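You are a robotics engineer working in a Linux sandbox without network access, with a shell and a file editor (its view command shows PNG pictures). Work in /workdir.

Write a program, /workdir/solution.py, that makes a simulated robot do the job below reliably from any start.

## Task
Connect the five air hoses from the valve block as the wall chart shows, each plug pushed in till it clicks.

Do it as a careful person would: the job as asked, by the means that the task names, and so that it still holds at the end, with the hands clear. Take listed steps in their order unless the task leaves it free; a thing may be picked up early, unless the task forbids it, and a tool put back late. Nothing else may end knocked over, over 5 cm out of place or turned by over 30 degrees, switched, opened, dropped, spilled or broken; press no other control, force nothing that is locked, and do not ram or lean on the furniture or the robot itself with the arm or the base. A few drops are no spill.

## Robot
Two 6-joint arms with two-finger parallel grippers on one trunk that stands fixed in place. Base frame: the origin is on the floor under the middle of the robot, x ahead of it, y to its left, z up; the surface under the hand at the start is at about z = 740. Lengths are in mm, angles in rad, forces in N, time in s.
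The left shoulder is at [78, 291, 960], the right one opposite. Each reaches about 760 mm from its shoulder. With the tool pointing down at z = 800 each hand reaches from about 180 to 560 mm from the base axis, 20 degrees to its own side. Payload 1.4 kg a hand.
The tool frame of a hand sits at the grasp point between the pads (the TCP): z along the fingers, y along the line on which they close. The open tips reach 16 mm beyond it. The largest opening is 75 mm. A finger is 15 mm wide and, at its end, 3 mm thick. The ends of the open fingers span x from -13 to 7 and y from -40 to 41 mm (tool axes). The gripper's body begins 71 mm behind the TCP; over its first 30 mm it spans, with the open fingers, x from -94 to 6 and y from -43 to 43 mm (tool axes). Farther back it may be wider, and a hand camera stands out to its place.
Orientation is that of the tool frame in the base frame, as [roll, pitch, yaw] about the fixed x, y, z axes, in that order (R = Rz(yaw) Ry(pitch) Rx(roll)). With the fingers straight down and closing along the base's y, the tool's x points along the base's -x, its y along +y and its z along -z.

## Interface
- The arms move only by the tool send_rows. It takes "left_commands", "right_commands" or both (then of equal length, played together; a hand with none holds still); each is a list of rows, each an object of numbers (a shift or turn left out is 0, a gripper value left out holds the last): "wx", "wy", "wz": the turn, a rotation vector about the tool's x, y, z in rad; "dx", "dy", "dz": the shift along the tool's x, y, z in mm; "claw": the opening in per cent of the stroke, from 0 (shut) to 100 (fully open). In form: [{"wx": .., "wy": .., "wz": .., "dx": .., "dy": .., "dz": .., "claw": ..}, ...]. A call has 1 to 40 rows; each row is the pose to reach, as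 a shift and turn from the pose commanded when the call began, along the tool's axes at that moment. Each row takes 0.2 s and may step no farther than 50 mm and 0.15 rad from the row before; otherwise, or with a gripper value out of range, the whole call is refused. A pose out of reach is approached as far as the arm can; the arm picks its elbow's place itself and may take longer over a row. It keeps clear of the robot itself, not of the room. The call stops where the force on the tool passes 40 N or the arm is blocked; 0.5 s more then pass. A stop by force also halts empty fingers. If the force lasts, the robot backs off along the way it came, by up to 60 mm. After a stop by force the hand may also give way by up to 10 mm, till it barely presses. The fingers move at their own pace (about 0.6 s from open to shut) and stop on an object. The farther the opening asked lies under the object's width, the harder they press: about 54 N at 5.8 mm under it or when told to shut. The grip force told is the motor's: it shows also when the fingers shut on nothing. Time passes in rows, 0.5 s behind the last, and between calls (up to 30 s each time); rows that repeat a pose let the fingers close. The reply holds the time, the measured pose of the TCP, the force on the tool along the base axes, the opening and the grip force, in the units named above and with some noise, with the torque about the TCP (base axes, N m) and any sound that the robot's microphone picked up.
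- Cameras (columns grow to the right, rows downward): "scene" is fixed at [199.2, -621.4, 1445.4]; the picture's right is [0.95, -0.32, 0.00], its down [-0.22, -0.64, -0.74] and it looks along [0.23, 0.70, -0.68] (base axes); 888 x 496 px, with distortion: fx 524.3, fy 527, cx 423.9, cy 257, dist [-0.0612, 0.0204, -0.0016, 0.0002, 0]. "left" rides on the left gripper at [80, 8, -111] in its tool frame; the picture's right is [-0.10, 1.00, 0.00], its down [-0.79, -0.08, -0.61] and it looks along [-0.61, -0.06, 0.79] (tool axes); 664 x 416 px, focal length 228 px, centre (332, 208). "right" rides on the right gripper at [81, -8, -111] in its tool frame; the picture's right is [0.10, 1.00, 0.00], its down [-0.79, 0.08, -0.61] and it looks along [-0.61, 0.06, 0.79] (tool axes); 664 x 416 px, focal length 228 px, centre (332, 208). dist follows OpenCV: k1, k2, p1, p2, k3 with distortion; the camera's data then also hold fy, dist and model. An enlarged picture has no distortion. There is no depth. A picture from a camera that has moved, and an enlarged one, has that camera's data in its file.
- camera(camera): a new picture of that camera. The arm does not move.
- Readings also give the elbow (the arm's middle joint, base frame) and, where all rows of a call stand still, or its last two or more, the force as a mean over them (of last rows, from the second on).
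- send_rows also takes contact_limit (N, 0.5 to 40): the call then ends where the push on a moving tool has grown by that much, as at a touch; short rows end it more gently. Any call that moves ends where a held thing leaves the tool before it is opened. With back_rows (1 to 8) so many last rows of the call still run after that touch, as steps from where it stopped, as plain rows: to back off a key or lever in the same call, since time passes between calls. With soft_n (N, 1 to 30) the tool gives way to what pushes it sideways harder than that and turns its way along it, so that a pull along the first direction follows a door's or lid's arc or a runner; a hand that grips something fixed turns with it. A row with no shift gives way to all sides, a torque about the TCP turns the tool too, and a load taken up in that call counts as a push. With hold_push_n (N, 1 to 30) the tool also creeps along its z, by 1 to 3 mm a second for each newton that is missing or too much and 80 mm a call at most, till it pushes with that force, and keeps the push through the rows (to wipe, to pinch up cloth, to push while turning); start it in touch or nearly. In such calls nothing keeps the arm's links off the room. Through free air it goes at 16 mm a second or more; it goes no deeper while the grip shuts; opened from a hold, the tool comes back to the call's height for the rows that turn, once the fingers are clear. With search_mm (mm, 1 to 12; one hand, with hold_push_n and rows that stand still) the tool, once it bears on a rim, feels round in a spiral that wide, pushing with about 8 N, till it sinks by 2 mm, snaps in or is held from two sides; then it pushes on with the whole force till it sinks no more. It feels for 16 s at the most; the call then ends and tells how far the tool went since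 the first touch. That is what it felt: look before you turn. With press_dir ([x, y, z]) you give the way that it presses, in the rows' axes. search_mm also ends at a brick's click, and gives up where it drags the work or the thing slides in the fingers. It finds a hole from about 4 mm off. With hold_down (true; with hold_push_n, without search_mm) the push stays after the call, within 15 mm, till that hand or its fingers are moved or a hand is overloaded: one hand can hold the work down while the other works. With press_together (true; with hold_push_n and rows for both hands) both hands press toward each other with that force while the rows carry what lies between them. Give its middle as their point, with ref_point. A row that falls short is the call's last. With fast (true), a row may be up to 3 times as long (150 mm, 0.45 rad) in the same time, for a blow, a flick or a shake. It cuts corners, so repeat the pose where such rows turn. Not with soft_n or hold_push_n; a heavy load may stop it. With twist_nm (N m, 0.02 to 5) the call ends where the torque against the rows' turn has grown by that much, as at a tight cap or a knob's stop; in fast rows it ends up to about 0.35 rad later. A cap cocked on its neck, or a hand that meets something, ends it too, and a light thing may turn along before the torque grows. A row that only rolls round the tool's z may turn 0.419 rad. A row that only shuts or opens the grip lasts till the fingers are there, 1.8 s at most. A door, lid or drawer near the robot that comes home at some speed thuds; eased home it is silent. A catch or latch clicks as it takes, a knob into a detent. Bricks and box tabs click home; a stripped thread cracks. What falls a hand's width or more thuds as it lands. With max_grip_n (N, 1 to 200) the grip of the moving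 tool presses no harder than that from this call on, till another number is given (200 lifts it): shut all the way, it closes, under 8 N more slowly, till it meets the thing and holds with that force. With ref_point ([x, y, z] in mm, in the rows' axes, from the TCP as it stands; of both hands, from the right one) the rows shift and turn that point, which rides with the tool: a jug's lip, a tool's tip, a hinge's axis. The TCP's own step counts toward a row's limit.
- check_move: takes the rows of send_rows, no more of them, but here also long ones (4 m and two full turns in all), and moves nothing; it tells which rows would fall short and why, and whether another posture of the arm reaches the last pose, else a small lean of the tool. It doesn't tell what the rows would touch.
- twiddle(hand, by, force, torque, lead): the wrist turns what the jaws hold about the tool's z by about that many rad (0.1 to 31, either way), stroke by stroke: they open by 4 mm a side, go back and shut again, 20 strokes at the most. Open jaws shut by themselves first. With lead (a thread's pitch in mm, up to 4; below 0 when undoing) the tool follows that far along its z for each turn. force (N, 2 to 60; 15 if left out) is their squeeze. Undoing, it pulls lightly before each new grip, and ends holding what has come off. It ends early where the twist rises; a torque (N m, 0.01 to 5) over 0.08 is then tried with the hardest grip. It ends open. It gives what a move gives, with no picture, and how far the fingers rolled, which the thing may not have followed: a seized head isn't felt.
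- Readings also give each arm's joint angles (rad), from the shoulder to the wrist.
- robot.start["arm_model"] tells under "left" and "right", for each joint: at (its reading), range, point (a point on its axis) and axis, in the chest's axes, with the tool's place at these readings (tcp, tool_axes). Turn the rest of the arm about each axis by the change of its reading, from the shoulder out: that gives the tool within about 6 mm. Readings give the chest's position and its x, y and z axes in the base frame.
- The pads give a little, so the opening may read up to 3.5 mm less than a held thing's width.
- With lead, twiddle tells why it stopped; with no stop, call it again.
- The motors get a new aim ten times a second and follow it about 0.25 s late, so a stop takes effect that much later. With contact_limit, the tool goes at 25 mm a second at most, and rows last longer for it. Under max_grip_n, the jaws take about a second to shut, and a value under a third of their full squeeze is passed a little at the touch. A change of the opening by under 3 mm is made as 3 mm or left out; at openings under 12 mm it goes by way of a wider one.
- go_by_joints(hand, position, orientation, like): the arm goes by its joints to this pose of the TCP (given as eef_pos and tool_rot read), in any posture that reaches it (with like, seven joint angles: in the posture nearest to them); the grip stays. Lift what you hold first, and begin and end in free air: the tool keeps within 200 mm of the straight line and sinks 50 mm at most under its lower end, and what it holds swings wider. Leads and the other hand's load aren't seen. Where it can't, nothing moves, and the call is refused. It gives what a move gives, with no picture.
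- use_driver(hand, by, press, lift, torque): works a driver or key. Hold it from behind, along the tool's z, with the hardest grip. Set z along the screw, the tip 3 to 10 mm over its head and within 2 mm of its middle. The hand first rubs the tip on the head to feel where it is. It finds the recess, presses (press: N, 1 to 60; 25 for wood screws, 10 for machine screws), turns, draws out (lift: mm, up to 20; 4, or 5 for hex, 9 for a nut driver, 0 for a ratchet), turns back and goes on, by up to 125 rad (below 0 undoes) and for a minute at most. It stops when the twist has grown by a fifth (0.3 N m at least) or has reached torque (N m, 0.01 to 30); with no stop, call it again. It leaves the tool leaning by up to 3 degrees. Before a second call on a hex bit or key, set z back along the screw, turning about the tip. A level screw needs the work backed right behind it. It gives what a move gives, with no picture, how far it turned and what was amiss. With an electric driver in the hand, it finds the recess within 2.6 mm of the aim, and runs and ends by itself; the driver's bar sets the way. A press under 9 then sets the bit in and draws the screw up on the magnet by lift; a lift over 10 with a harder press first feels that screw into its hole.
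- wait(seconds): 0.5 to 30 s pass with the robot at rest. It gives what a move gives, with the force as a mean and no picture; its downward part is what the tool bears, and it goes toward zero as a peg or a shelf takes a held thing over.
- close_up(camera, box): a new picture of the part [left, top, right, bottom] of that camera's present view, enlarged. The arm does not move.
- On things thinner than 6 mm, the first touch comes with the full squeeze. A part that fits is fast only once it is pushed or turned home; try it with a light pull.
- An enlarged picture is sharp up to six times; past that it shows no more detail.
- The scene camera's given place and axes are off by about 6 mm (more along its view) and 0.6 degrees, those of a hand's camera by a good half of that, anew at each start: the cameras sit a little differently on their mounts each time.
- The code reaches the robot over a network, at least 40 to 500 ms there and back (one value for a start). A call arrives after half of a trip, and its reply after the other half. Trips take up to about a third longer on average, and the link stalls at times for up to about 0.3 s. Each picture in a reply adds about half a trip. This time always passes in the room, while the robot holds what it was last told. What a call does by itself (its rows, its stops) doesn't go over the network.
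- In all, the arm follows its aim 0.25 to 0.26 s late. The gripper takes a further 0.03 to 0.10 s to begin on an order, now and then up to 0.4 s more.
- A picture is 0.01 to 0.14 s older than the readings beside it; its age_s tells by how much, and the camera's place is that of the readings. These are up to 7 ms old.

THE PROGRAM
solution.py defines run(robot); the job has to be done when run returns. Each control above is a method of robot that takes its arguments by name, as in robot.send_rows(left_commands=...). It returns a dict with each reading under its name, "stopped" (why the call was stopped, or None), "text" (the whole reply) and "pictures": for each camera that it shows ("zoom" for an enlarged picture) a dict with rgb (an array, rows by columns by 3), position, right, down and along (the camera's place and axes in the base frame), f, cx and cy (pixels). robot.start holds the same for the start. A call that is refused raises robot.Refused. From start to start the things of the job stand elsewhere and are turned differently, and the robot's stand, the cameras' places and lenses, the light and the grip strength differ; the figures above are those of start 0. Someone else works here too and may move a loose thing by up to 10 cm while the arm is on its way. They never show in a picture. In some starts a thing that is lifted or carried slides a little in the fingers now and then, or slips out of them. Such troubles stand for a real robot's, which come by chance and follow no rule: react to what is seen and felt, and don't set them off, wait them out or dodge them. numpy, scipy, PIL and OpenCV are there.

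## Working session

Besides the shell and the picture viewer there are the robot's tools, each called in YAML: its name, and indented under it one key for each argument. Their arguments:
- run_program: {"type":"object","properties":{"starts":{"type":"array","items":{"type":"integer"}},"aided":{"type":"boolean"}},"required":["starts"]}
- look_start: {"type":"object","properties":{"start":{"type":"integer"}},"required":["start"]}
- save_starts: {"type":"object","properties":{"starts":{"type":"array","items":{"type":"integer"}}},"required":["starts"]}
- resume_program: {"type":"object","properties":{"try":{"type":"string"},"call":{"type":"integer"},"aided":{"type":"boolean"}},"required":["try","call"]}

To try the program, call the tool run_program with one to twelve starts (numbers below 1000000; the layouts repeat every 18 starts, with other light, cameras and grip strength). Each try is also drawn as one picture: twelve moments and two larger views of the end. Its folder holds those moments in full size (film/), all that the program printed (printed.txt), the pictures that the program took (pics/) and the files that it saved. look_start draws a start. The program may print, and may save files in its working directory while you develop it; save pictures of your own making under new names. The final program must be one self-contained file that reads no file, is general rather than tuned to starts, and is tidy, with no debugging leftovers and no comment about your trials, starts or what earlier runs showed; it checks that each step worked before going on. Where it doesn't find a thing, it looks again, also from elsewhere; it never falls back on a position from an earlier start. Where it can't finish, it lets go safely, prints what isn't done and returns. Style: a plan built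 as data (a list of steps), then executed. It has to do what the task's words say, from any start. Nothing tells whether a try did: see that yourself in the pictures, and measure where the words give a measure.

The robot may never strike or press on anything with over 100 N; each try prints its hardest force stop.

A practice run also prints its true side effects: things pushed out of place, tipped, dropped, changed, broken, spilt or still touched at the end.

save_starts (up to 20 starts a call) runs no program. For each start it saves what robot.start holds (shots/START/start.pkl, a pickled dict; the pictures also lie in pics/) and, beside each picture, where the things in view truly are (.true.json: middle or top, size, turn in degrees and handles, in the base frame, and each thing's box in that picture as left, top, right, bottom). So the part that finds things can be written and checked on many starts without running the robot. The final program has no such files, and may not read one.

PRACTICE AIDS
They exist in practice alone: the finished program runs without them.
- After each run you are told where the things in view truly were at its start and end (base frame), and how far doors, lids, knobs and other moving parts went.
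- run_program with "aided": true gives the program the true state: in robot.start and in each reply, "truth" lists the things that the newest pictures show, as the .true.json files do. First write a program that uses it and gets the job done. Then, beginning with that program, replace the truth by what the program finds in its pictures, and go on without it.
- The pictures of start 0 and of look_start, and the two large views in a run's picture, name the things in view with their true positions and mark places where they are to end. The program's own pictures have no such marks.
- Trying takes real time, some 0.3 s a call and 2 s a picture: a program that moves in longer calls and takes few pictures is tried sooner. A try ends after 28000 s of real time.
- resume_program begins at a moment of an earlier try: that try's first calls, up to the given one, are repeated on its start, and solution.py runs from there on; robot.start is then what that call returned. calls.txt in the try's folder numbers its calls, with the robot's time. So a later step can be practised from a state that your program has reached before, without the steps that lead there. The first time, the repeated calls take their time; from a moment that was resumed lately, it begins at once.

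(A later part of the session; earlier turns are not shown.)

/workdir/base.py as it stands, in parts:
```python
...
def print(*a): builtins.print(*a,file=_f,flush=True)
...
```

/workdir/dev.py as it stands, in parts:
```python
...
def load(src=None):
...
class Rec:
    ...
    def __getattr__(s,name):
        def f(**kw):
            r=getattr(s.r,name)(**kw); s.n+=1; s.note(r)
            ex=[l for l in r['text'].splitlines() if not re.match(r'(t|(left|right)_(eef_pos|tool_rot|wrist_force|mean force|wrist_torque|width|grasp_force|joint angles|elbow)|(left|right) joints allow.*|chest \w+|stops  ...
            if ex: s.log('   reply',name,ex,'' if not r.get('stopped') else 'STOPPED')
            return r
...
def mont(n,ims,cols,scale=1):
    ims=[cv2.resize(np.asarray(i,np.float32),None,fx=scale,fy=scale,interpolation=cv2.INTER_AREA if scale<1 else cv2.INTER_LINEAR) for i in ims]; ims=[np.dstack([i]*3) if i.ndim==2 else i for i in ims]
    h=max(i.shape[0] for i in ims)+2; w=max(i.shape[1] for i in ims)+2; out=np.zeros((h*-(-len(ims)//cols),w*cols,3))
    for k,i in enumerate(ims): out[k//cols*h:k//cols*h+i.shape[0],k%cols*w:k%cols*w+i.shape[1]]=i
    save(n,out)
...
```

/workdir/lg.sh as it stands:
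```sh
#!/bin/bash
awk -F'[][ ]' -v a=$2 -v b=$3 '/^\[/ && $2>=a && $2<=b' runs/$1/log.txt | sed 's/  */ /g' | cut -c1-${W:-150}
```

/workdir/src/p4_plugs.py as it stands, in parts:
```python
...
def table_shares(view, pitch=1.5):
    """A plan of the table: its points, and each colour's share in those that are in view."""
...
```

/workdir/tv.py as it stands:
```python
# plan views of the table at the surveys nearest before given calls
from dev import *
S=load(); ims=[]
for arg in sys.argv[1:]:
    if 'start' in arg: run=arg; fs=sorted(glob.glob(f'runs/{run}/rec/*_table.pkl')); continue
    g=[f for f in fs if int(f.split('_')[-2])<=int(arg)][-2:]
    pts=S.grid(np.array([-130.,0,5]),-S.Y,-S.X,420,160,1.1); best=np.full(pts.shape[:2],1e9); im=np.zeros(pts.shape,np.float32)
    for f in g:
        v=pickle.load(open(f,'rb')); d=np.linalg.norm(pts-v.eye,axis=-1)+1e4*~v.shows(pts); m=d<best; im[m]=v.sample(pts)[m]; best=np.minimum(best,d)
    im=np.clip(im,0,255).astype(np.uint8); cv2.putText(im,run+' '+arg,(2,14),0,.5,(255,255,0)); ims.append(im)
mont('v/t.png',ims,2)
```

View /workdir/v/t.png

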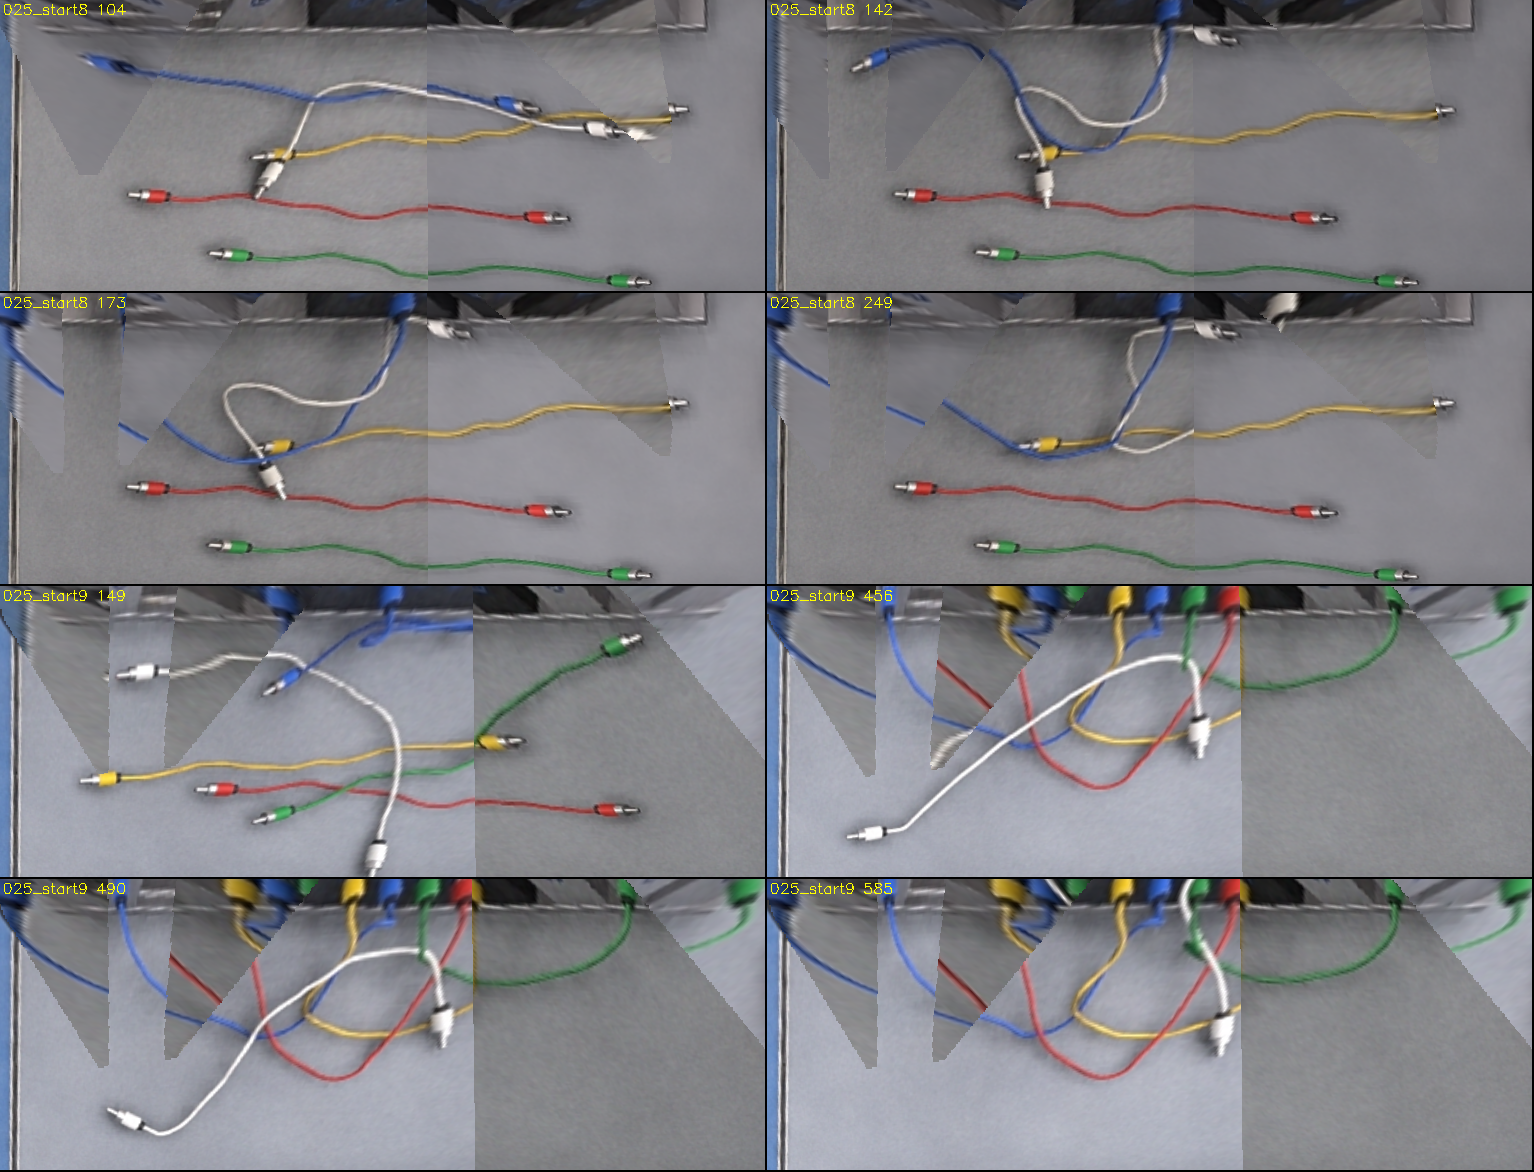

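```bash
cd /workdir && W=125 ./lg.sh 025_start9 318 340 | grep -vE "^\[[0-9 ]+\] l [123] .* w (2|1[5-9])" | head -34; echo; W=125 ./lg.sh 025_start9 464 477 | grep -v " fit "| head -40; echo;  W=125 ./lg.sh 025_start9 518 525 | grep -v " fit "| head -24; python tv.py 021_start1 100 021_start2 100 022_start3 100 022_start4 100 021_start5 100 021_start6 100 025_start7 100 025_start9 100 022_start10 100 025_start14 100
```

```text
[318 530] l 23 [-195.1 183.6 49.06] lead [5. 8. 2. 0. 6. 8.] w 21.2 F [0.0, -0.3, 2.2]
[319 530] fit 104 red [-193.07 193.83 6.69] [0.04 1. 0. ] q 0.58 off [3.02 1.2 0.04]
[323 535] settle [ 0.27 -0.19 -0.91] [ 0.17 -0.11 0.08]
[324 537] l 7 [-191.44 184.94 20.06] lead [ -3. 10. 10. -17. -3. -4.] w 21.2 F [-1.0, -0.1, 4.7]
[325 538] settle [2.39 0.5 5.18] [ 0.14 -0.35 -0.5 ]
[326 538] fit 105 red [-192.96 191.66 7.41] [ 0.04 1. -0.01] q 0.51 off [ 0.12 -2.17 -1.28]
[328 542] settle [0.17 0.62 0.39] [-0.11 -0.2 0.18]
[329 544] l 8 [-192.15 180.89 20.19] lead [ 6. 12. 4. -5. -6. 3.] w 21.2 F [1.1, 1.2, 3.1]
[330 545] settle [ 2.91 -0.45 5.02] [ 0.5 -0.49 -0.27]
[331 545] fit 106 red [-193.26 190.7 7.29] [ 0.09 1. -0.01] q 0.50 off [-0.3 -0.97 -2.12]
[332 548] l 1 [-194.15 180.3 16.52] lead [ 2. 13. 11. -17. -10. 4.] w 36.0 F [-0.4, 0.1, 3.0]
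[333 549] l 2 [-196.41 180.34 25.8 ] lead [-1. -4. 2. 5. -5. 2.] w 36.0 F [0.4, 0.3, 0.3]
[334 550] l 1 [-196.52 180.86 30.45] lead [ -2. -10. 0. 2. 0. -1.] w 36.0 F [-1.1, -0.5, -2.0]
[335 551] l 1 [-194.67 180.97 32.41] lead [ -1. -10. 4. -4. 4. -1.] w 36.0 F [-0.9, -0.8, -1.5]
[335 551] settle [-0.58 -0.66 -0.09] [-0.23 0.31 0.06]
[337 554] l 8 [-194.74 181.2 17.71] lead [ 2. 3. 7. -7. 4. 2.] w 19.1 F [-0.1, 0.1, 1.4]
[338 555] settle [1.66 0.03 2.13] [-0. -0.38 -0.17]
[339 555] fit 107 red [-192.89 193.09 6.65] [ 0.1 0.99 -0.01] q 0.51 off [0.36 2.39 0.23]
[340 558] reply send_rows ['stopped in row 1 (left hand): the force on the tool passed its limit at 40 N (the readings are fr
[340 558] ! send_batch Setback the left arm stopped in row 1 (left hand): the force on the tool passed its limit at 40 N (the
[340 558] ! take_up Setback the left arm stopped in row 1 (left hand): the force on the tool passed its limit at 40 N (the re
[340 558] ! connect Setback the left arm stopped in row 1 (left hand): the force on the tool passed its limit at 40 N (the re
[340 558] REST [-150. 211. 17.] yaw 90

[465 780] l 1 [-235.74 297.29 16.48] lead [ 1. 12. 4. -11. -0. 4.] w 12.2 F [0.5, -0.9, 1.9]
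[466 782] l 5 [-237.01 297.48 54.24] lead [ 2. -5. -6. 10. -0. 3.] w 12.2 F [0.2, -0.6, -1.2]
[467 782] held heel s 9.6 depth 7.0 y 0.0 tilt 30.2 skew -0.0 w 12.2
[468 789] l 28 [-51.44 -69.61 54.26] lead [ 3. 5. 1. -9. -5. -4.] w 12.2 F [-0.9, -0.2, 1.2]
[469 789] held heel s 9.5 depth 7.2 y 0.1 tilt 29.9 skew 0.6 w 12.2
[469 789] hole [ 0. -0.57 -0.22] tip [-13.55 3.21 2.75]
[469 789] miss [ 0. 3.2 -2.25] []
[470 793] l 10 [-37.6 -70.6 53.22] lead [ -8. 7. -10. -47. 6. -3.] w 12.2 F [-4.8, 1.3, 0.5]
[471 793] held heel s 9.5 depth 7.3 y 0.1 tilt 30.3 skew 0.7 w 12.2
[471 793] hole [0. 1.7 1.29] tip [0.28 1.66 1.21]
[471 793] miss [ 0. -0.02 0.03] []
[472 798] l 11 [-32.54 -69.79 53.08] lead [ 0. 1. -1. 0. -3. 1.] w 12.2 F [-6.4, 3.2, 0.1]
[472 798] push 12.0 depth 5.5 None
[473 798] held heel s 9.5 depth 7.3 y 0.1 tilt 30.5 skew 0.7 w 12.2
[474 803] l 15 [-30.85 -71.06 53.75] lead [-5. 7. -8. -3. 2. 1.] w 12.2 F [6.0, -3.7, -2.2]
[474 803] push 21.5 depth 7.1 None
[475 807] l 15 [-30.17 -69.87 53.25] lead [ -1. 6. -8. -13. 5. 4.] w 12.2 F [-5.7, 3.9, 1.1]
[475 807] push 23.0 depth 7.7 None
[476 810] reply send_rows ['stopped in row 11 (left hand): the arm was blocked; the commanded pose is now the measured one'] 
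[476 810] ! send_batch Setback the left arm stopped in row 11 (left hand): the arm was blocked; the commanded pose is now the
[476 810] push 26.0 depth 7.9 None
[477 813] l 11 [-39.04 -67.33 40.97] lead [ -9. -14. -15. -7. -9. -11.] w 12.2 F [-9.7, 4.4, 0.2]
[477 813] push -13.5 depth -1.3 None
[477 813] ! connect Setback the white plug has not clicked home 
[477 813] REST [-250. 291. 17.] yaw 90

[518 881] l 10 [-36.37 -70.68 51.67] lead [ -8. 4. -3. -55. 8. -3.] w 11.9 F [-7.6, 3.6, 1.4]
[519 881] held heel s 10.4 depth 8.7 y 0.3 tilt 28.0 skew 0.5 w 11.9
[519 881] hole [0. 1.62 0.67] tip [-0.12 2.05 0.94]
[519 881] miss [0. 0.42 0.22] []
[520 885] l 11 [-31.45 -70.3 52.46] lead [-3. -0. 6. -7. -9. 1.] w 11.9 F [-0.4, 0.5, 1.2]
[520 885] push 12.0 depth 4.9 None
[521 885] held heel s 10.5 depth 8.7 y 0.3 tilt 28.1 skew 0.7 w 11.9
[522 890] l 15 [-28.79 -70.1 53.05] lead [ -6. 5. -7. -2. -11. 3.] w 11.9 F [6.5, -4.1, -0.1]
[522 890] push 21.5 depth 7.6 None
[523 894] l 15 [-28.47 -70.11 53.26] lead [ -6. -0. 6. -26. -5. 1.] w 11.9 F [5.1, -4.1, -0.2]
[523 894] push 23.0 depth 7.8 None
[524 897] reply send_rows ['stopped in row 10 (left hand): the arm was blocked; the commanded pose is now the measured one'] 
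[524 897] ! send_batch Setback the left arm stopped in row 10 (left hand): the arm was blocked; the commanded pose is now the
[524 897] push 26.0 depth 8.1 None
[525 900] l 11 [-37.04 -67.67 40.44] lead [ -9. -12. -20. -1. -10. -9.] w 11.9 F [-5.6, 2.6, -0.4]
[525 900] push -13.5 depth -0.9 None
[525 900] ! connect Setback the white plug has not clicked home 
[525 900] REST [-215. 272. 17.] yaw 60
```

View /workdir/v/t.png

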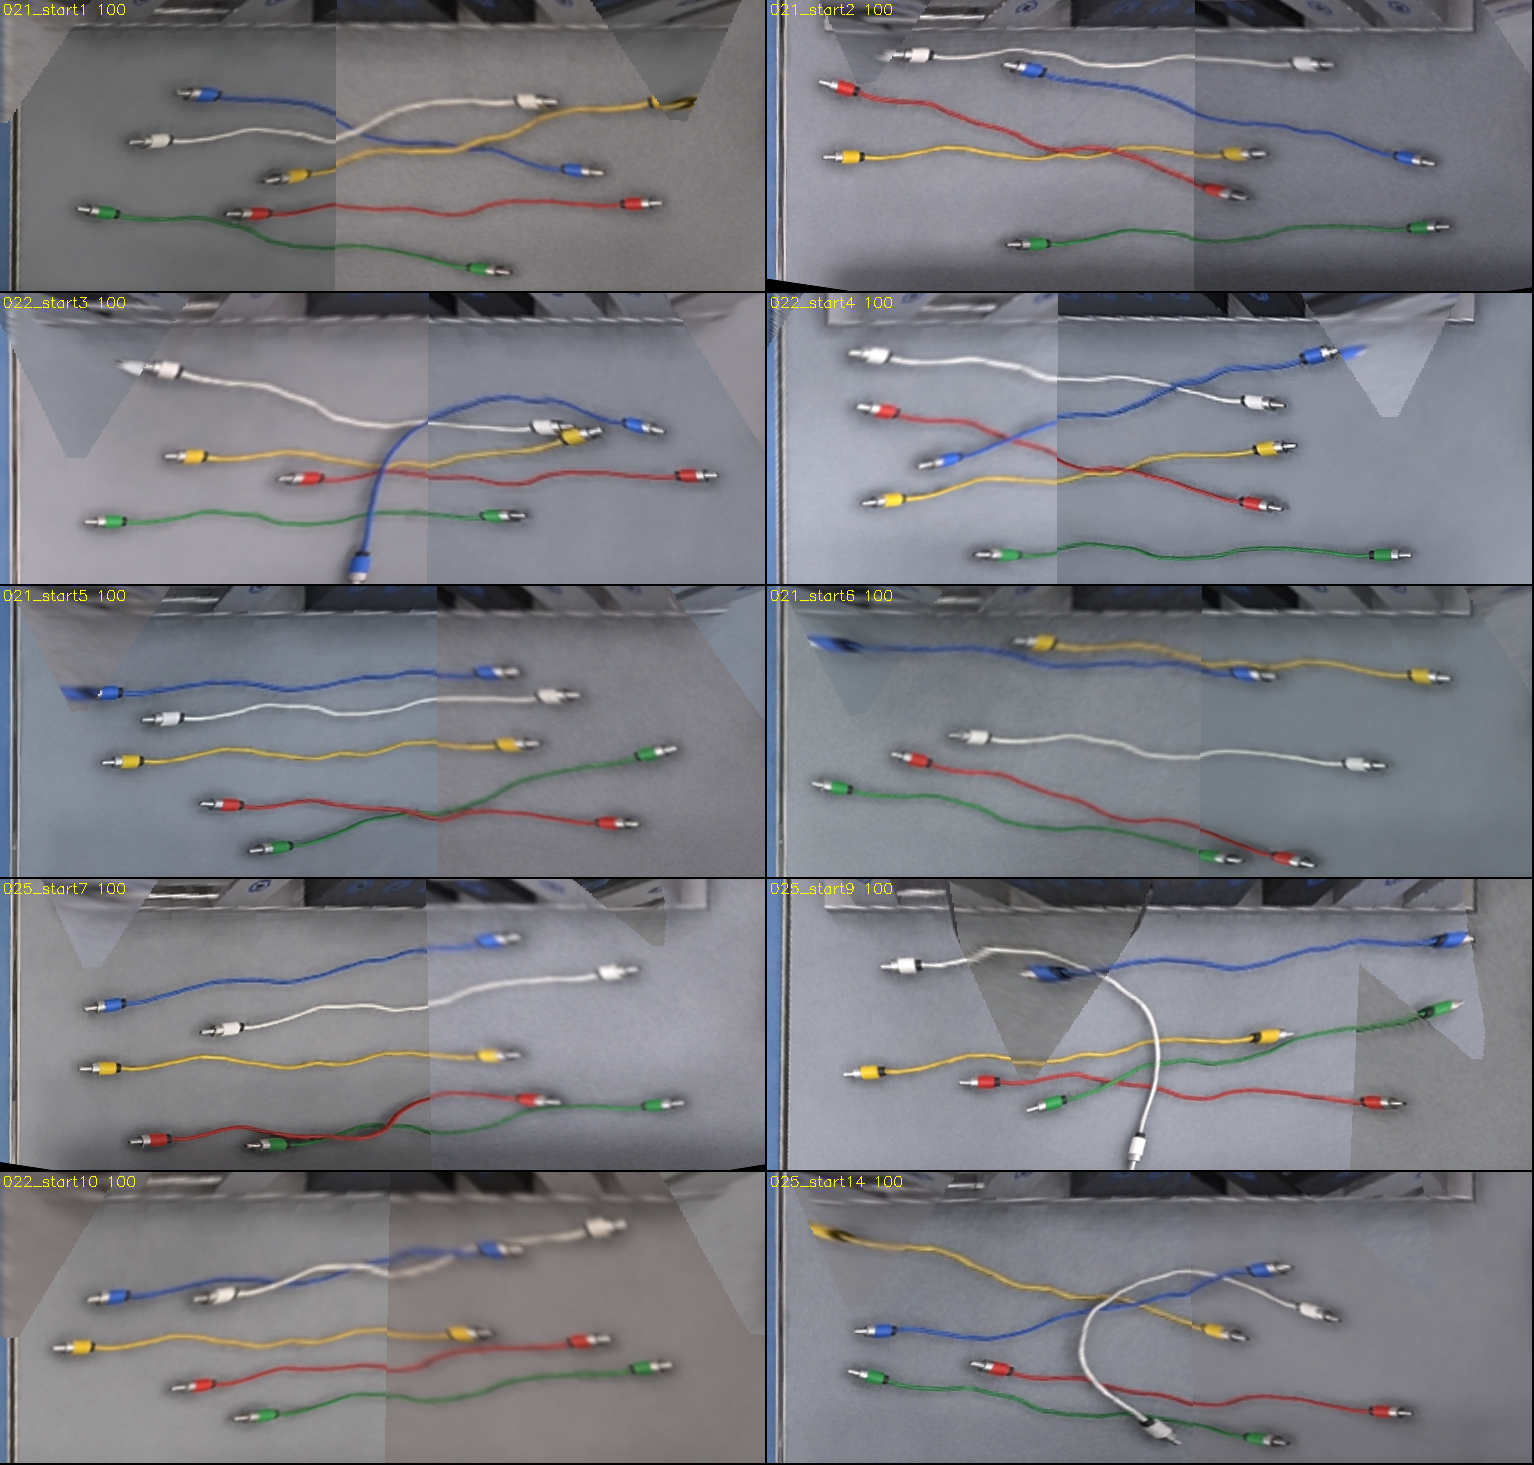

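```bash
cd /workdir && cat > ps.py <<'EOF'
import re,sys,collections
n=collections.Counter()
for d in sys.argv[1:]:
    cur=None
    for l in open(d+'/log.txt'):
        if m:=re.search(r'STEP (\w+) (\d)',l): step=m[1]+m[2]
        if m:=re.search(r'TAKE (\w)',l): hand=m[1]; cur=[]; 
        if m:=re.search(r'held (.*)',l): held=m[1]
        if m:=re.match(r'\[(\d+).* push (\S+) depth (\S+) (\S+)',l):
            cur.append((float(m[2]),float(m[3]),m[4]!='None'))
            if cur[-1][0]<0:
                ck=[c[0] for c in cur if c[2]]; n[(step,ck[0] if ck else 0)]+=1
                if ck!=[21.5]: print(d[5:],m[1],step,hand,' '.join('%g:%g%s'%(f,z,'*'*c) for f,z,c in cur),'|',held)
print(sorted(n.items()))
EOF
python ps.py runs/02[125]_start*; grep -n "send_rows" runs/025_start9/calls.txt | sed -n 1,2p | cut -c1-300
```

```text
021_start1 135 blue3 r 10.5:3.8 21:9.7* -9:9 | heel s 7.0 depth 8.1 y -0.0 tilt 28.1 skew 0.1 w 12.2
021_start1 164 blue0 l 10:1.4 10.5:5.9 21:11.4* -9:11.3 | heel s 4.5 depth 11.4 y 0.1 tilt 23.9 skew 1.5 w 12.3
021_start1 189 yellow7 r 10:5.2 21:11.2* -9:11 | heel s 9.1 depth 7.8 y 0.1 tilt 30.4 skew 0.3 w 12.0
021_start1 214 yellow2 r 10.5:5.1 21:10.5* -9:10.8 | heel s 12.6 depth 7.0 y -0.0 tilt 29.2 skew 0.4 w 12.0
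021_start1 250 white6 r 10.5:4.4 21:10.3* -9:10.3 | heel s 11.9 depth 8.1 y 0.0 tilt 28.5 skew 0.3 w 12.2
021_start1 284 white8 r 10:3.5 21:9.2* -9:9.3 | heel s 11.9 depth 7.7 y -0.2 tilt 28.3 skew -0.8 w 12.2
021_start1 311 red5 r 10:4.9 21:11* -9:11 | heel s 8.6 depth 6.5 y 0.1 tilt 28.9 skew 0.1 w 12.2
021_start1 344 red1 r 10.5:6.3 21:11.8* -9:11.3 | heel s 11.3 depth 6.5 y 0.1 tilt 29.2 skew 0.2 w 12.0
021_start1 373 green4 r 10.5:4.3 21:9.6* -9:10.3 | heel s 11.5 depth 7.1 y -0.0 tilt 28.5 skew 0.7 w 12.0
021_start1 436 green9 r 10:3.6 21:10* -9:10.1 | heel s 9.5 depth 6.9 y -0.0 tilt 27.3 skew 0.5 w 12.0
021_start2 110 white6 l 10.5:4.8 21:11.1* -9:10.7 | heel s 9.6 depth 5.6 y 0.1 tilt 29.7 skew -0.4 w 11.8
021_start2 136 white8 l 10.5:8.6 21:13.2* -9:13.3 | heel s 10.7 depth 6.7 y -0.1 tilt 27.6 skew -0.4 w 12.0
021_start2 164 blue3 l 10.5:5 21:11.6* -9:11.7 | heel s 12.5 depth 6.7 y 0.0 tilt 28.7 skew -0.1 w 12.0
021_start2 208 blue0 l 10:4.1 21:9.8* -9:10.1 | heel s 9.4 depth 5.4 y 0.1 tilt 29.0 skew 0.3 w 11.8
021_start2 239 red1 l 10:5.2 21:6.9 23:10.9* -9:11 | heel s 8.1 depth 6.7 y -0.0 tilt 29.1 skew -0.3 w 12.0
021_start2 263 red5 l 10:5.4 21:11* -9:11.1 | heel s 10.8 depth 7.1 y 0.1 tilt 31.0 skew -0.3 w 12.0
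021_start2 289 yellow2 l 10:5 21:10.5* -9:10.8 | heel s 9.0 depth 6.8 y 0.1 tilt 29.4 skew 0.4 w 12.0
021_start2 315 yellow7 l 10:6.2 21:12.3* -9:11.6 | heel s 11.2 depth 7.1 y 0.0 tilt 29.5 skew -0.2 w 11.8
021_start2 344 green4 r 10.5:7.5 21:12.9* -9:11.7 | heel s 9.5 depth 4.8 y 0.1 tilt 30.8 skew 0.4 w 12.0
021_start2 369 green9 r 10:4.5 21:10.5* -9:10 | heel s 8.9 depth 6.5 y 0.1 tilt 26.8 skew 0.2 w 11.8
021_start5 124 blue3 l 10.5:5.1 21:10.7* -9:10.6 | heel s 11.6 depth 6.6 y -0.1 tilt 29.6 skew -0.5 w 12.2
021_start5 150 blue0 l 10:-1.8 10.5:3.8 21:9.9* -9:10 | heel s 10.6 depth 7.0 y -0.0 tilt 29.2 skew 0.2 w 12.2
021_start5 199 white6 l 11:5.4 21:10.7* -9:9.7 | heel s 9.4 depth 7.4 y 0.0 tilt 29.2 skew -0.2 w 12.2
021_start5 233 white8 r 10:0.2 10.5:-0.2 11.5:3.5 21:9.8* -9:9.9 | heel s 10.9 depth 7.4 y -0.1 tilt 28.0 skew 0.0 w 12.2
021_start5 260 yellow2 l 10.5:3.6 21:9.7* -9:9.5 | heel s 9.5 depth 7.4 y -0.0 tilt 28.1 skew -0.4 w 12.2
021_start5 283 yellow7 r 10:4.1 21:10.7* -9:9.8 | heel s 7.9 depth 6.9 y -0.0 tilt 29.2 skew 0.1 w 12.2
021_start5 310 green4 r 10.5:5.5 21:10.7* -9:9.8 | heel s 12.0 depth 7.2 y -0.0 tilt 29.8 skew 0.1 w 12.2
021_start5 338 green9 r 11:5.2 21:10.9* -9:10.9 | heel s 9.6 depth 6.6 y -0.0 tilt 28.1 skew 0.1 w 12.2
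021_start5 367 red5 l 10.5:4.9 21:9.4* -9:9.3 | heel s 11.7 depth 6.8 y -0.0 tilt 29.9 skew -0.5 w 12.2
021_start5 392 red1 l 10.5:3.2 21:8.4* -9:8.4 | heel s 8.5 depth 8.0 y 0.1 tilt 29.0 skew -0.1 w 11.9
021_start6 166 yellow7 r 10:1.5 10.5:5.8 21:11.5* -9:11.5 | heel s 9.4 depth 6.6 y 0.1 tilt 29.1 skew -0.2 w 12.2
021_start6 192 yellow2 l 10:4.8 21:6 23:10.4* -9:10.1 | heel s 11.6 depth 6.0 y -0.0 tilt 29.5 skew 0.4 w 12.2
021_start6 219 blue3 l 10:4.5 21:9.7* -9:9.6 | heel s 10.6 depth 7.4 y -0.1 tilt 29.2 skew -0.0 w 12.2
021_start6 247 blue0 l 10:0.3 10.5:5 21:10.7* -9:10.5 | heel s 7.2 depth 5.9 y -0.1 tilt 24.5 skew 0.0 w 12.2
021_start6 274 white6 l 10:4.9 21:10.4* -9:10.9 | heel s 10.2 depth 7.3 y -0.0 tilt 29.2 skew 0.2 w 12.2
021_start6 356 white8 r 10:4.9 21:6.9 23:11.5* -9:11.6 | heel s 9.2 depth 7.3 y 0.1 tilt 29.8 skew 0.0 w 12.2
021_start6 385 red5 l 10.5:4.5 21:10.7* -9:10.3 | heel s 9.8 depth 7.1 y -0.1 tilt 29.2 skew -0.0 w 12.2
021_start6 409 red1 l 10:5.2 21:10.9* -9:10.9 | heel s 9.9 depth 6.8 y -0.1 tilt 29.3 skew 0.0 w 12.2
021_start6 438 green4 l 10:0.8 10.5:5.7 21:11.2* -9:11.8 | heel s 9.5 depth 7.2 y -0.1 tilt 29.1 skew 0.1 w 12.2
021_start6 482 green9 r 10:5.2 21:11.2* -9:11.1 | heel s 10.2 depth 7.1 y -0.0 tilt 27.9 skew -0.2 w 12.2
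022_start14 182 blue0 l 12.5:4.8 21.5:6.5 23:10.5* -9:10.9 | heel s 9.0 depth 6.9 y -0.0 tilt 31.3 skew -0.5 w 12.1
022_start16 151 white8 r 12.5:2.6 21.5:4.4 23:8.7* -9:8.9 | heel s 8.1 depth 7.3 y -0.1 tilt 29.0 skew -0.8 w 12.1
022_start16 215 blue0 l 12.5:4.8 21.5:6.1 23:10.1* -9:9.4 | heel s 8.7 depth 6.9 y 0.1 tilt 29.8 skew 0.4 w 12.0
022_start16 294 red5 r 12:5.2 21.5:6.6 23:10.2* -9:10.4 | heel s 8.1 depth 6.8 y 0.0 tilt 29.9 skew -0.4 w 12.1
022_start3 261 yellow2 l 12:4.7 21.5:5.5 23:10.1* -9:10.1 | heel s 7.9 depth 7.1 y -0.0 tilt 30.7 skew 0.5 w 12.2
022_start4 180 white8 r 12:4.7 21.5:6.2 23:9.9* -9:10.3 | heel s 9.1 depth 7.0 y -0.0 tilt 30.0 skew 0.0 w 12.2
025_start0 137 blue0 l 12:4.3 21.5:4.1 23:9.5* -9:10 | heel s 10.6 depth 6.8 y -0.1 tilt 30.1 skew -0.1 w 12.0
025_start0 193 white8 r 12:4.8 21.5:5.9 23:9.9* -9:10.2 | heel s 8.6 depth 7.0 y 0.0 tilt 28.8 skew -0.1 w 12.0
025_start0 306 red1 l 12:4.3 21.5:5.8 23:10.3* -9:10.2 | heel s 10.1 depth 6.8 y -0.0 tilt 30.0 skew 0.7 w 12.0
025_start11 256 white6 r 13:3.8 21.5:5.7 23:9* -9:9.2 | heel s 4.6 depth 7.7 y 0.1 tilt 31.6 skew -0.3 w 12.0
025_start16 300 red5 r 12:3.5 21.5:4.8 23:8.8* -9:8.8 | heel s 9.2 depth 8.1 y -0.0 tilt 29.6 skew 0.1 w 12.1
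025_start17 162 white6 r 12:4.3 21.5:4.7 23:9.2* -9:9.5 | heel s 9.9 depth 7.2 y 0.0 tilt 30.7 skew 0.5 w 12.2
025_start9 477 white6 l 12:5.5 21.5:7.1 23:7.7 26:7.9 -13.5:-1.3 | heel s 9.5 depth 7.3 y 0.1 tilt 30.5 skew 0.7 w 12.2
025_start9 525 white6 l 12:4.9 21.5:7.6 23:7.8 26:8.1 -13.5:-0.9 | heel s 10.5 depth 8.7 y 0.3 tilt 28.1 skew 0.7 w 11.9
[(('blue0', 21.0), 4), (('blue0', 21.5), 13), (('blue0', 23.0), 3), (('blue3', 21.0), 4), (('blue3', 21.5), 15), (('green4', 21.0), 4), (('green4', 21.5), 13), (('green9', 21.0), 4), (('green9', 21.5), 12), (('red1', 21.0), 3), (('red1', 21.5), 11), (('red1', 23.0), 2), (('red5', 21.0), 4), (('red5', 21.5), 11), (('red5', 23.0), 2), (('white6', 0), 2), (('white6', 21.0), 4), (('white6', 21.5), 12), (('white6', 23.0), 2), (('white8', 21.0), 3), (('white8', 21.5), 9), (('white8', 23.0), 4), (('yellow2', 21.0), 3), (('yellow2', 21.5), 12), (('yellow2', 23.0), 2), (('yellow7', 21.0), 4), (('yellow7', 21.5), 14)]
1:1 3.6 s send_rows
2:2 6.2 s send_rows
```

```bash
cd /workdir && W=125 ./lg.sh 025_start9 570 580 | grep -E "push| l 1[015] |held"; grep -E "^\[(473|521|57[5-7]|339|326|59[0-9]|60[0-5]) .* fit " runs/025_start9/log.txt | awk '{print $1,$4}' | tr '\n' ' '; python - <<'EOF'
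from dev import *
S=load(); ims=[]
for c in(473,521,576,577,326,339):
    for f in glob.glob(f'runs/025_start9/rec/*_{c}_fit_plug.pkl'):
        a,k,r=pickle.load(open(f,'rb')); ims.append(a[0].rgb); print(c,a[0].joints)
mont('v/a.png',ims,3,.75)
EOF
```

```text
[570 979] l 10 [-38.87 -72.31 49.41] lead [-12. 0. -8. -51. 11. -0.] w 12.2 F [-12.0, 5.7, 0.9]
[571 979] held heel s 11.0 depth 7.7 y 0.2 tilt 30.7 skew 0.7 w 12.2
[572 983] l 11 [-39.87 -72.67 48.36] lead [ -6. 4. -2. -22. 2. -4.] w 12.2 F [-3.7, 2.2, 0.7]
[572 983] push 12.0 depth -3.4 None
[573 986] l 10 [-37.48 -69.97 53.65] lead [-10. 12. -11. -49. 11. 3.] w 12.2 F [0.1, -3.0, 1.9]
[574 986] held heel s 10.8 depth 7.9 y 0.2 tilt 31.0 skew 1.1 w 12.2
[575 990] l 11 [-33.55 -70.29 53.23] lead [-3. 3. -6. 4. -4. 2.] w 12.2 F [4.2, -2.8, -2.1]
[575 990] push 12.5 depth 3.3 None
[576 990] held heel s 10.8 depth 7.8 y 0.2 tilt 31.0 skew 0.4 w 12.2
[577 995] l 15 [-27.91 -70.87 52.69] lead [-0. -2. 1. 3. -3. -2.] w 12.2 F [-6.1, 4.2, -0.9]
[577 995] push 21.5 depth 9.0 snap
[578 998] push -9.0 depth 8.4 None
[326 105 [339 107 [473 160 [521 175 [576 197 [591 203 [598 204 [603 205 473 [0.56 0.92 1.27 0.53 1.81 0.52]
521 [0.56 0.96 1.2  0.6  1.8  0.53]
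576 [0.57 0.91 1.3  0.5  1.81 0.51]
326 [0.18 0.51 2.18 0.58 2.07 1.76]
339 [0.19 0.5  2.21 0.53 2.07 1.72]
```

View /workdir/v/a.png

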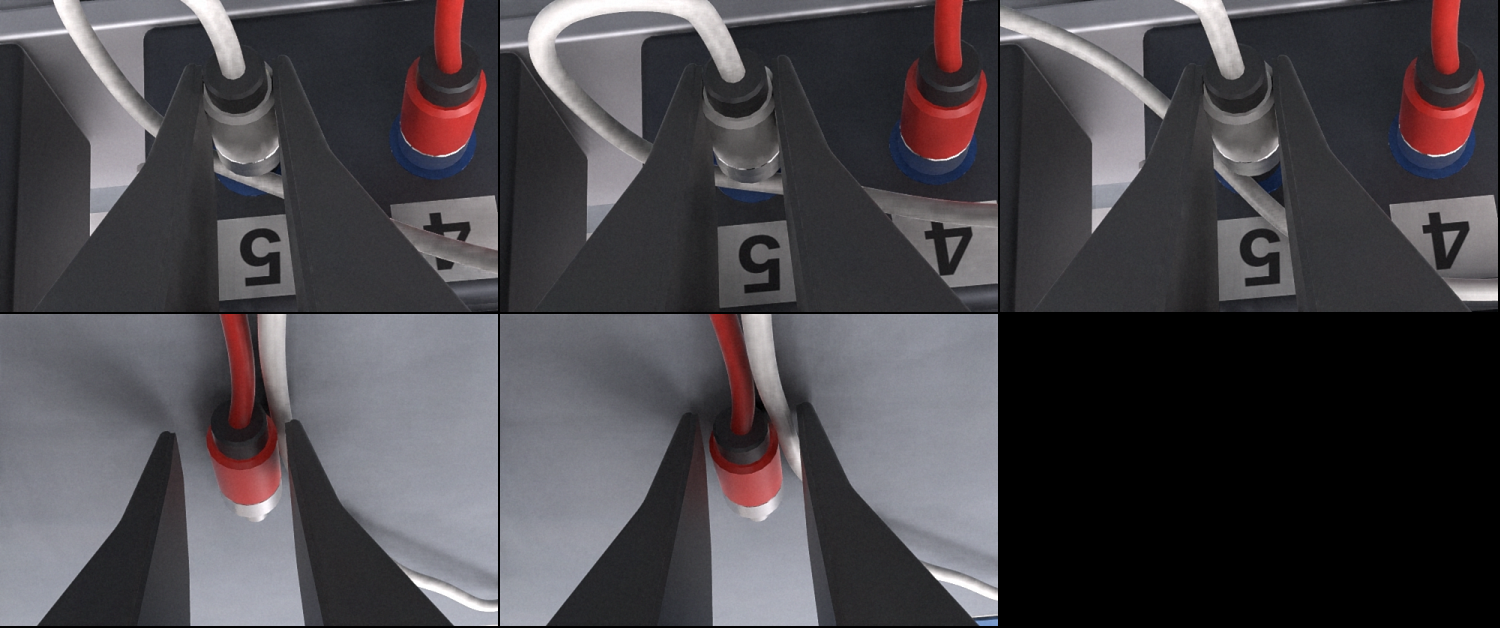

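```bash
cd /workdir && grep -h "reply" runs/02[125]*/log.txt | grep -v "heard: snap'\] $" | sed -E 's/^\[[0-9 ]+\]//; s/[0-9.]+//g; s/left|right//g' | cut -c1-150 | sort | uniq -c | sort -rn | head; sed -n 1,45p src/p3_rack.py; cat > t13.py <<'EOF'
from dev import *
import itertools
S=load()
def disc(r): return cv2.getStructuringElement(cv2.MORPH_ELLIPSE,(2*r+1,2*r+1))
def overlaps(shares):
    masks={}
    for c,s in shares.items():
        n,lab,st,_=cv2.connectedComponentsWithStats((s>0.4).astype(np.uint8))
        big=st[:,4]>25; big[0]=False; masks[c]=big[lab].astype(np.uint8)
    out=[]
    for a,b in itertools.permutations(masks,2):
        bridge=cv2.dilate(masks[a],disc(2))&cv2.dilate(masks[b],disc(14))
        before=cv2.connectedComponents(masks[b])[1][masks[b]>0]; after=cv2.connectedComponents(masks[b]|bridge)[1][masks[b]>0]
        k=len(set(before))-len(set(after))
        if k: out.append(a[0]+'>'+b[0]+('%d'%k if k>1 else ''))
    return out,masks
C={'red':(255,0,0),'yellow':(255,220,0),'green':(0,200,0),'blue':(40,80,255),'white':(255,255,255)}
ims=[]
for run in '021_start1 021_start2 022_start3 022_start4 021_start5 021_start6 025_start7 025_start8 025_start9 022_start10 025_start14 025_start11 025_start16 025_start17 025_start0'.split():
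    o=[]
    for f in sorted(glob.glob(f'runs/{run}/rec/*_table.pkl'))[:2]:
        v=pickle.load(open(f,'rb')); p,sh=S.table_shares(v); r,m=overlaps(sh); o.append(' '.join(r))
        ims.append(sum(m[c][...,None]*np.array(C[c]) for c in m)[::-1,::-1][:200,110:-110])
    print(run,' | '.join(o))
mont('v/t.png',[ims[i] for i in(0,1,2,3,6,7,14,15,16,17,18,19,20,21)],2,1.2)
EOF
python t13.py
```

```text
     29     reply send_rows [" hand out of reach, approached as far as the arm can: row  (row : the arm would meet the robot's body; short by  mm and  rad)"] 
      4     reply send_rows ['stopped in row  ( hand): the force on the tool passed its limit at  N (the readings are from after the stop); the commanded pose
      4     reply send_rows ['heard: snap', 'stopped in row  ( hand): the arm was blocked; the commanded pose is now the measured one'] STOPPED
      3     reply send_rows ['stopped in row  ( hand): the arm was blocked; the commanded pose is now the measured one'] STOPPED
      3     reply send_rows [' hand out of reach, approached as far as the arm can: row  (row : joint  at its end ( is at the shoulder); short by  mm and  rad
      2     reply send_rows ["stopped in row  ( hand): the arm was blocked (arm near the robot's body); the commanded pose is now the measured one"] STOPPED


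# ---------------------------------------------------------------- seeing the rack and the chart

def blueness(rgb):
    return rgb[..., 2] - rgb[..., 0]


def chroma(rgb):
    return rgb.max(axis=-1) - rgb.min(axis=-1)


def blurred(image, sigma):
    return cv2.GaussianBlur(np.asarray(image, np.float32), (0, 0), sigma)


def peaks(scores, least, spacing):
    """Local maxima as (score, column, row), the best first, to a fraction of a cell."""
    tops = (scores >= cv2.dilate(scores, np.ones((spacing, spacing)))) & (scores > least)
    found = []
    for row, column in np.argwhere(tops[1:-1, 1:-1]) + 1:
        lines = scores[row, column - 1:column + 2], scores[row - 1:row + 2, column]
        right, down = ((c - a) / (2 * (2 * b - a - c) + 1e-9) for a, b, c in lines)
        found.append((scores[row, column], column + right, row + down))
    return sorted(found, reverse=True)


def ring_shape(points):
    radius = np.linalg.norm(points, axis=-1)
    return np.clip(np.minimum(radius - RING_INNER, RING_OUTER - radius) + 0.5, 0, 1)


def bar_end_shape(points, side):
    inside = np.minimum(-side * points[..., 1], BAR_HEIGHT / 2 - np.abs(points[..., 2]))
    return np.clip(inside + 0.5, 0, 1)


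def match_upright(view, centre, reach, feature, shape, least, pitch=0.5):
    """Places near centre, in the upright plane through it, where the picture has that shape."""
    half = 13.0
    points = grid(centre, Y, Z, reach[0] + half, reach[1] + half, pitch)
    softness = 0.3 * view.pixel_size(centre, X) / pitch
    template = blurred(shape(grid(0, Y, Z, half, half, pitch)), softness)
    image = feature(view.sample(points))
    scores = cv2.matchTemplate(image, template, cv2.TM_CCOEFF_NORMED)
021_start1  | 
021_start2 r>y | 
022_start3 b>w | y>w b>w
022_start4 r>y | r>y b>r b>w
021_start5 r>g | 
021_start6  | 
025_start7 r>g3 | 
025_start8 y>w2 b>w2 w>y w>b2 | y>w w>y w>b
025_start9 b>w2 | w>r
022_start10  | 
025_start14 b>w w>r w>b | b>w2 w>b
025_start11 r>b w>b2 | 
025_start16 r>w b>w | 
025_start17  | 
025_start0  | 
```

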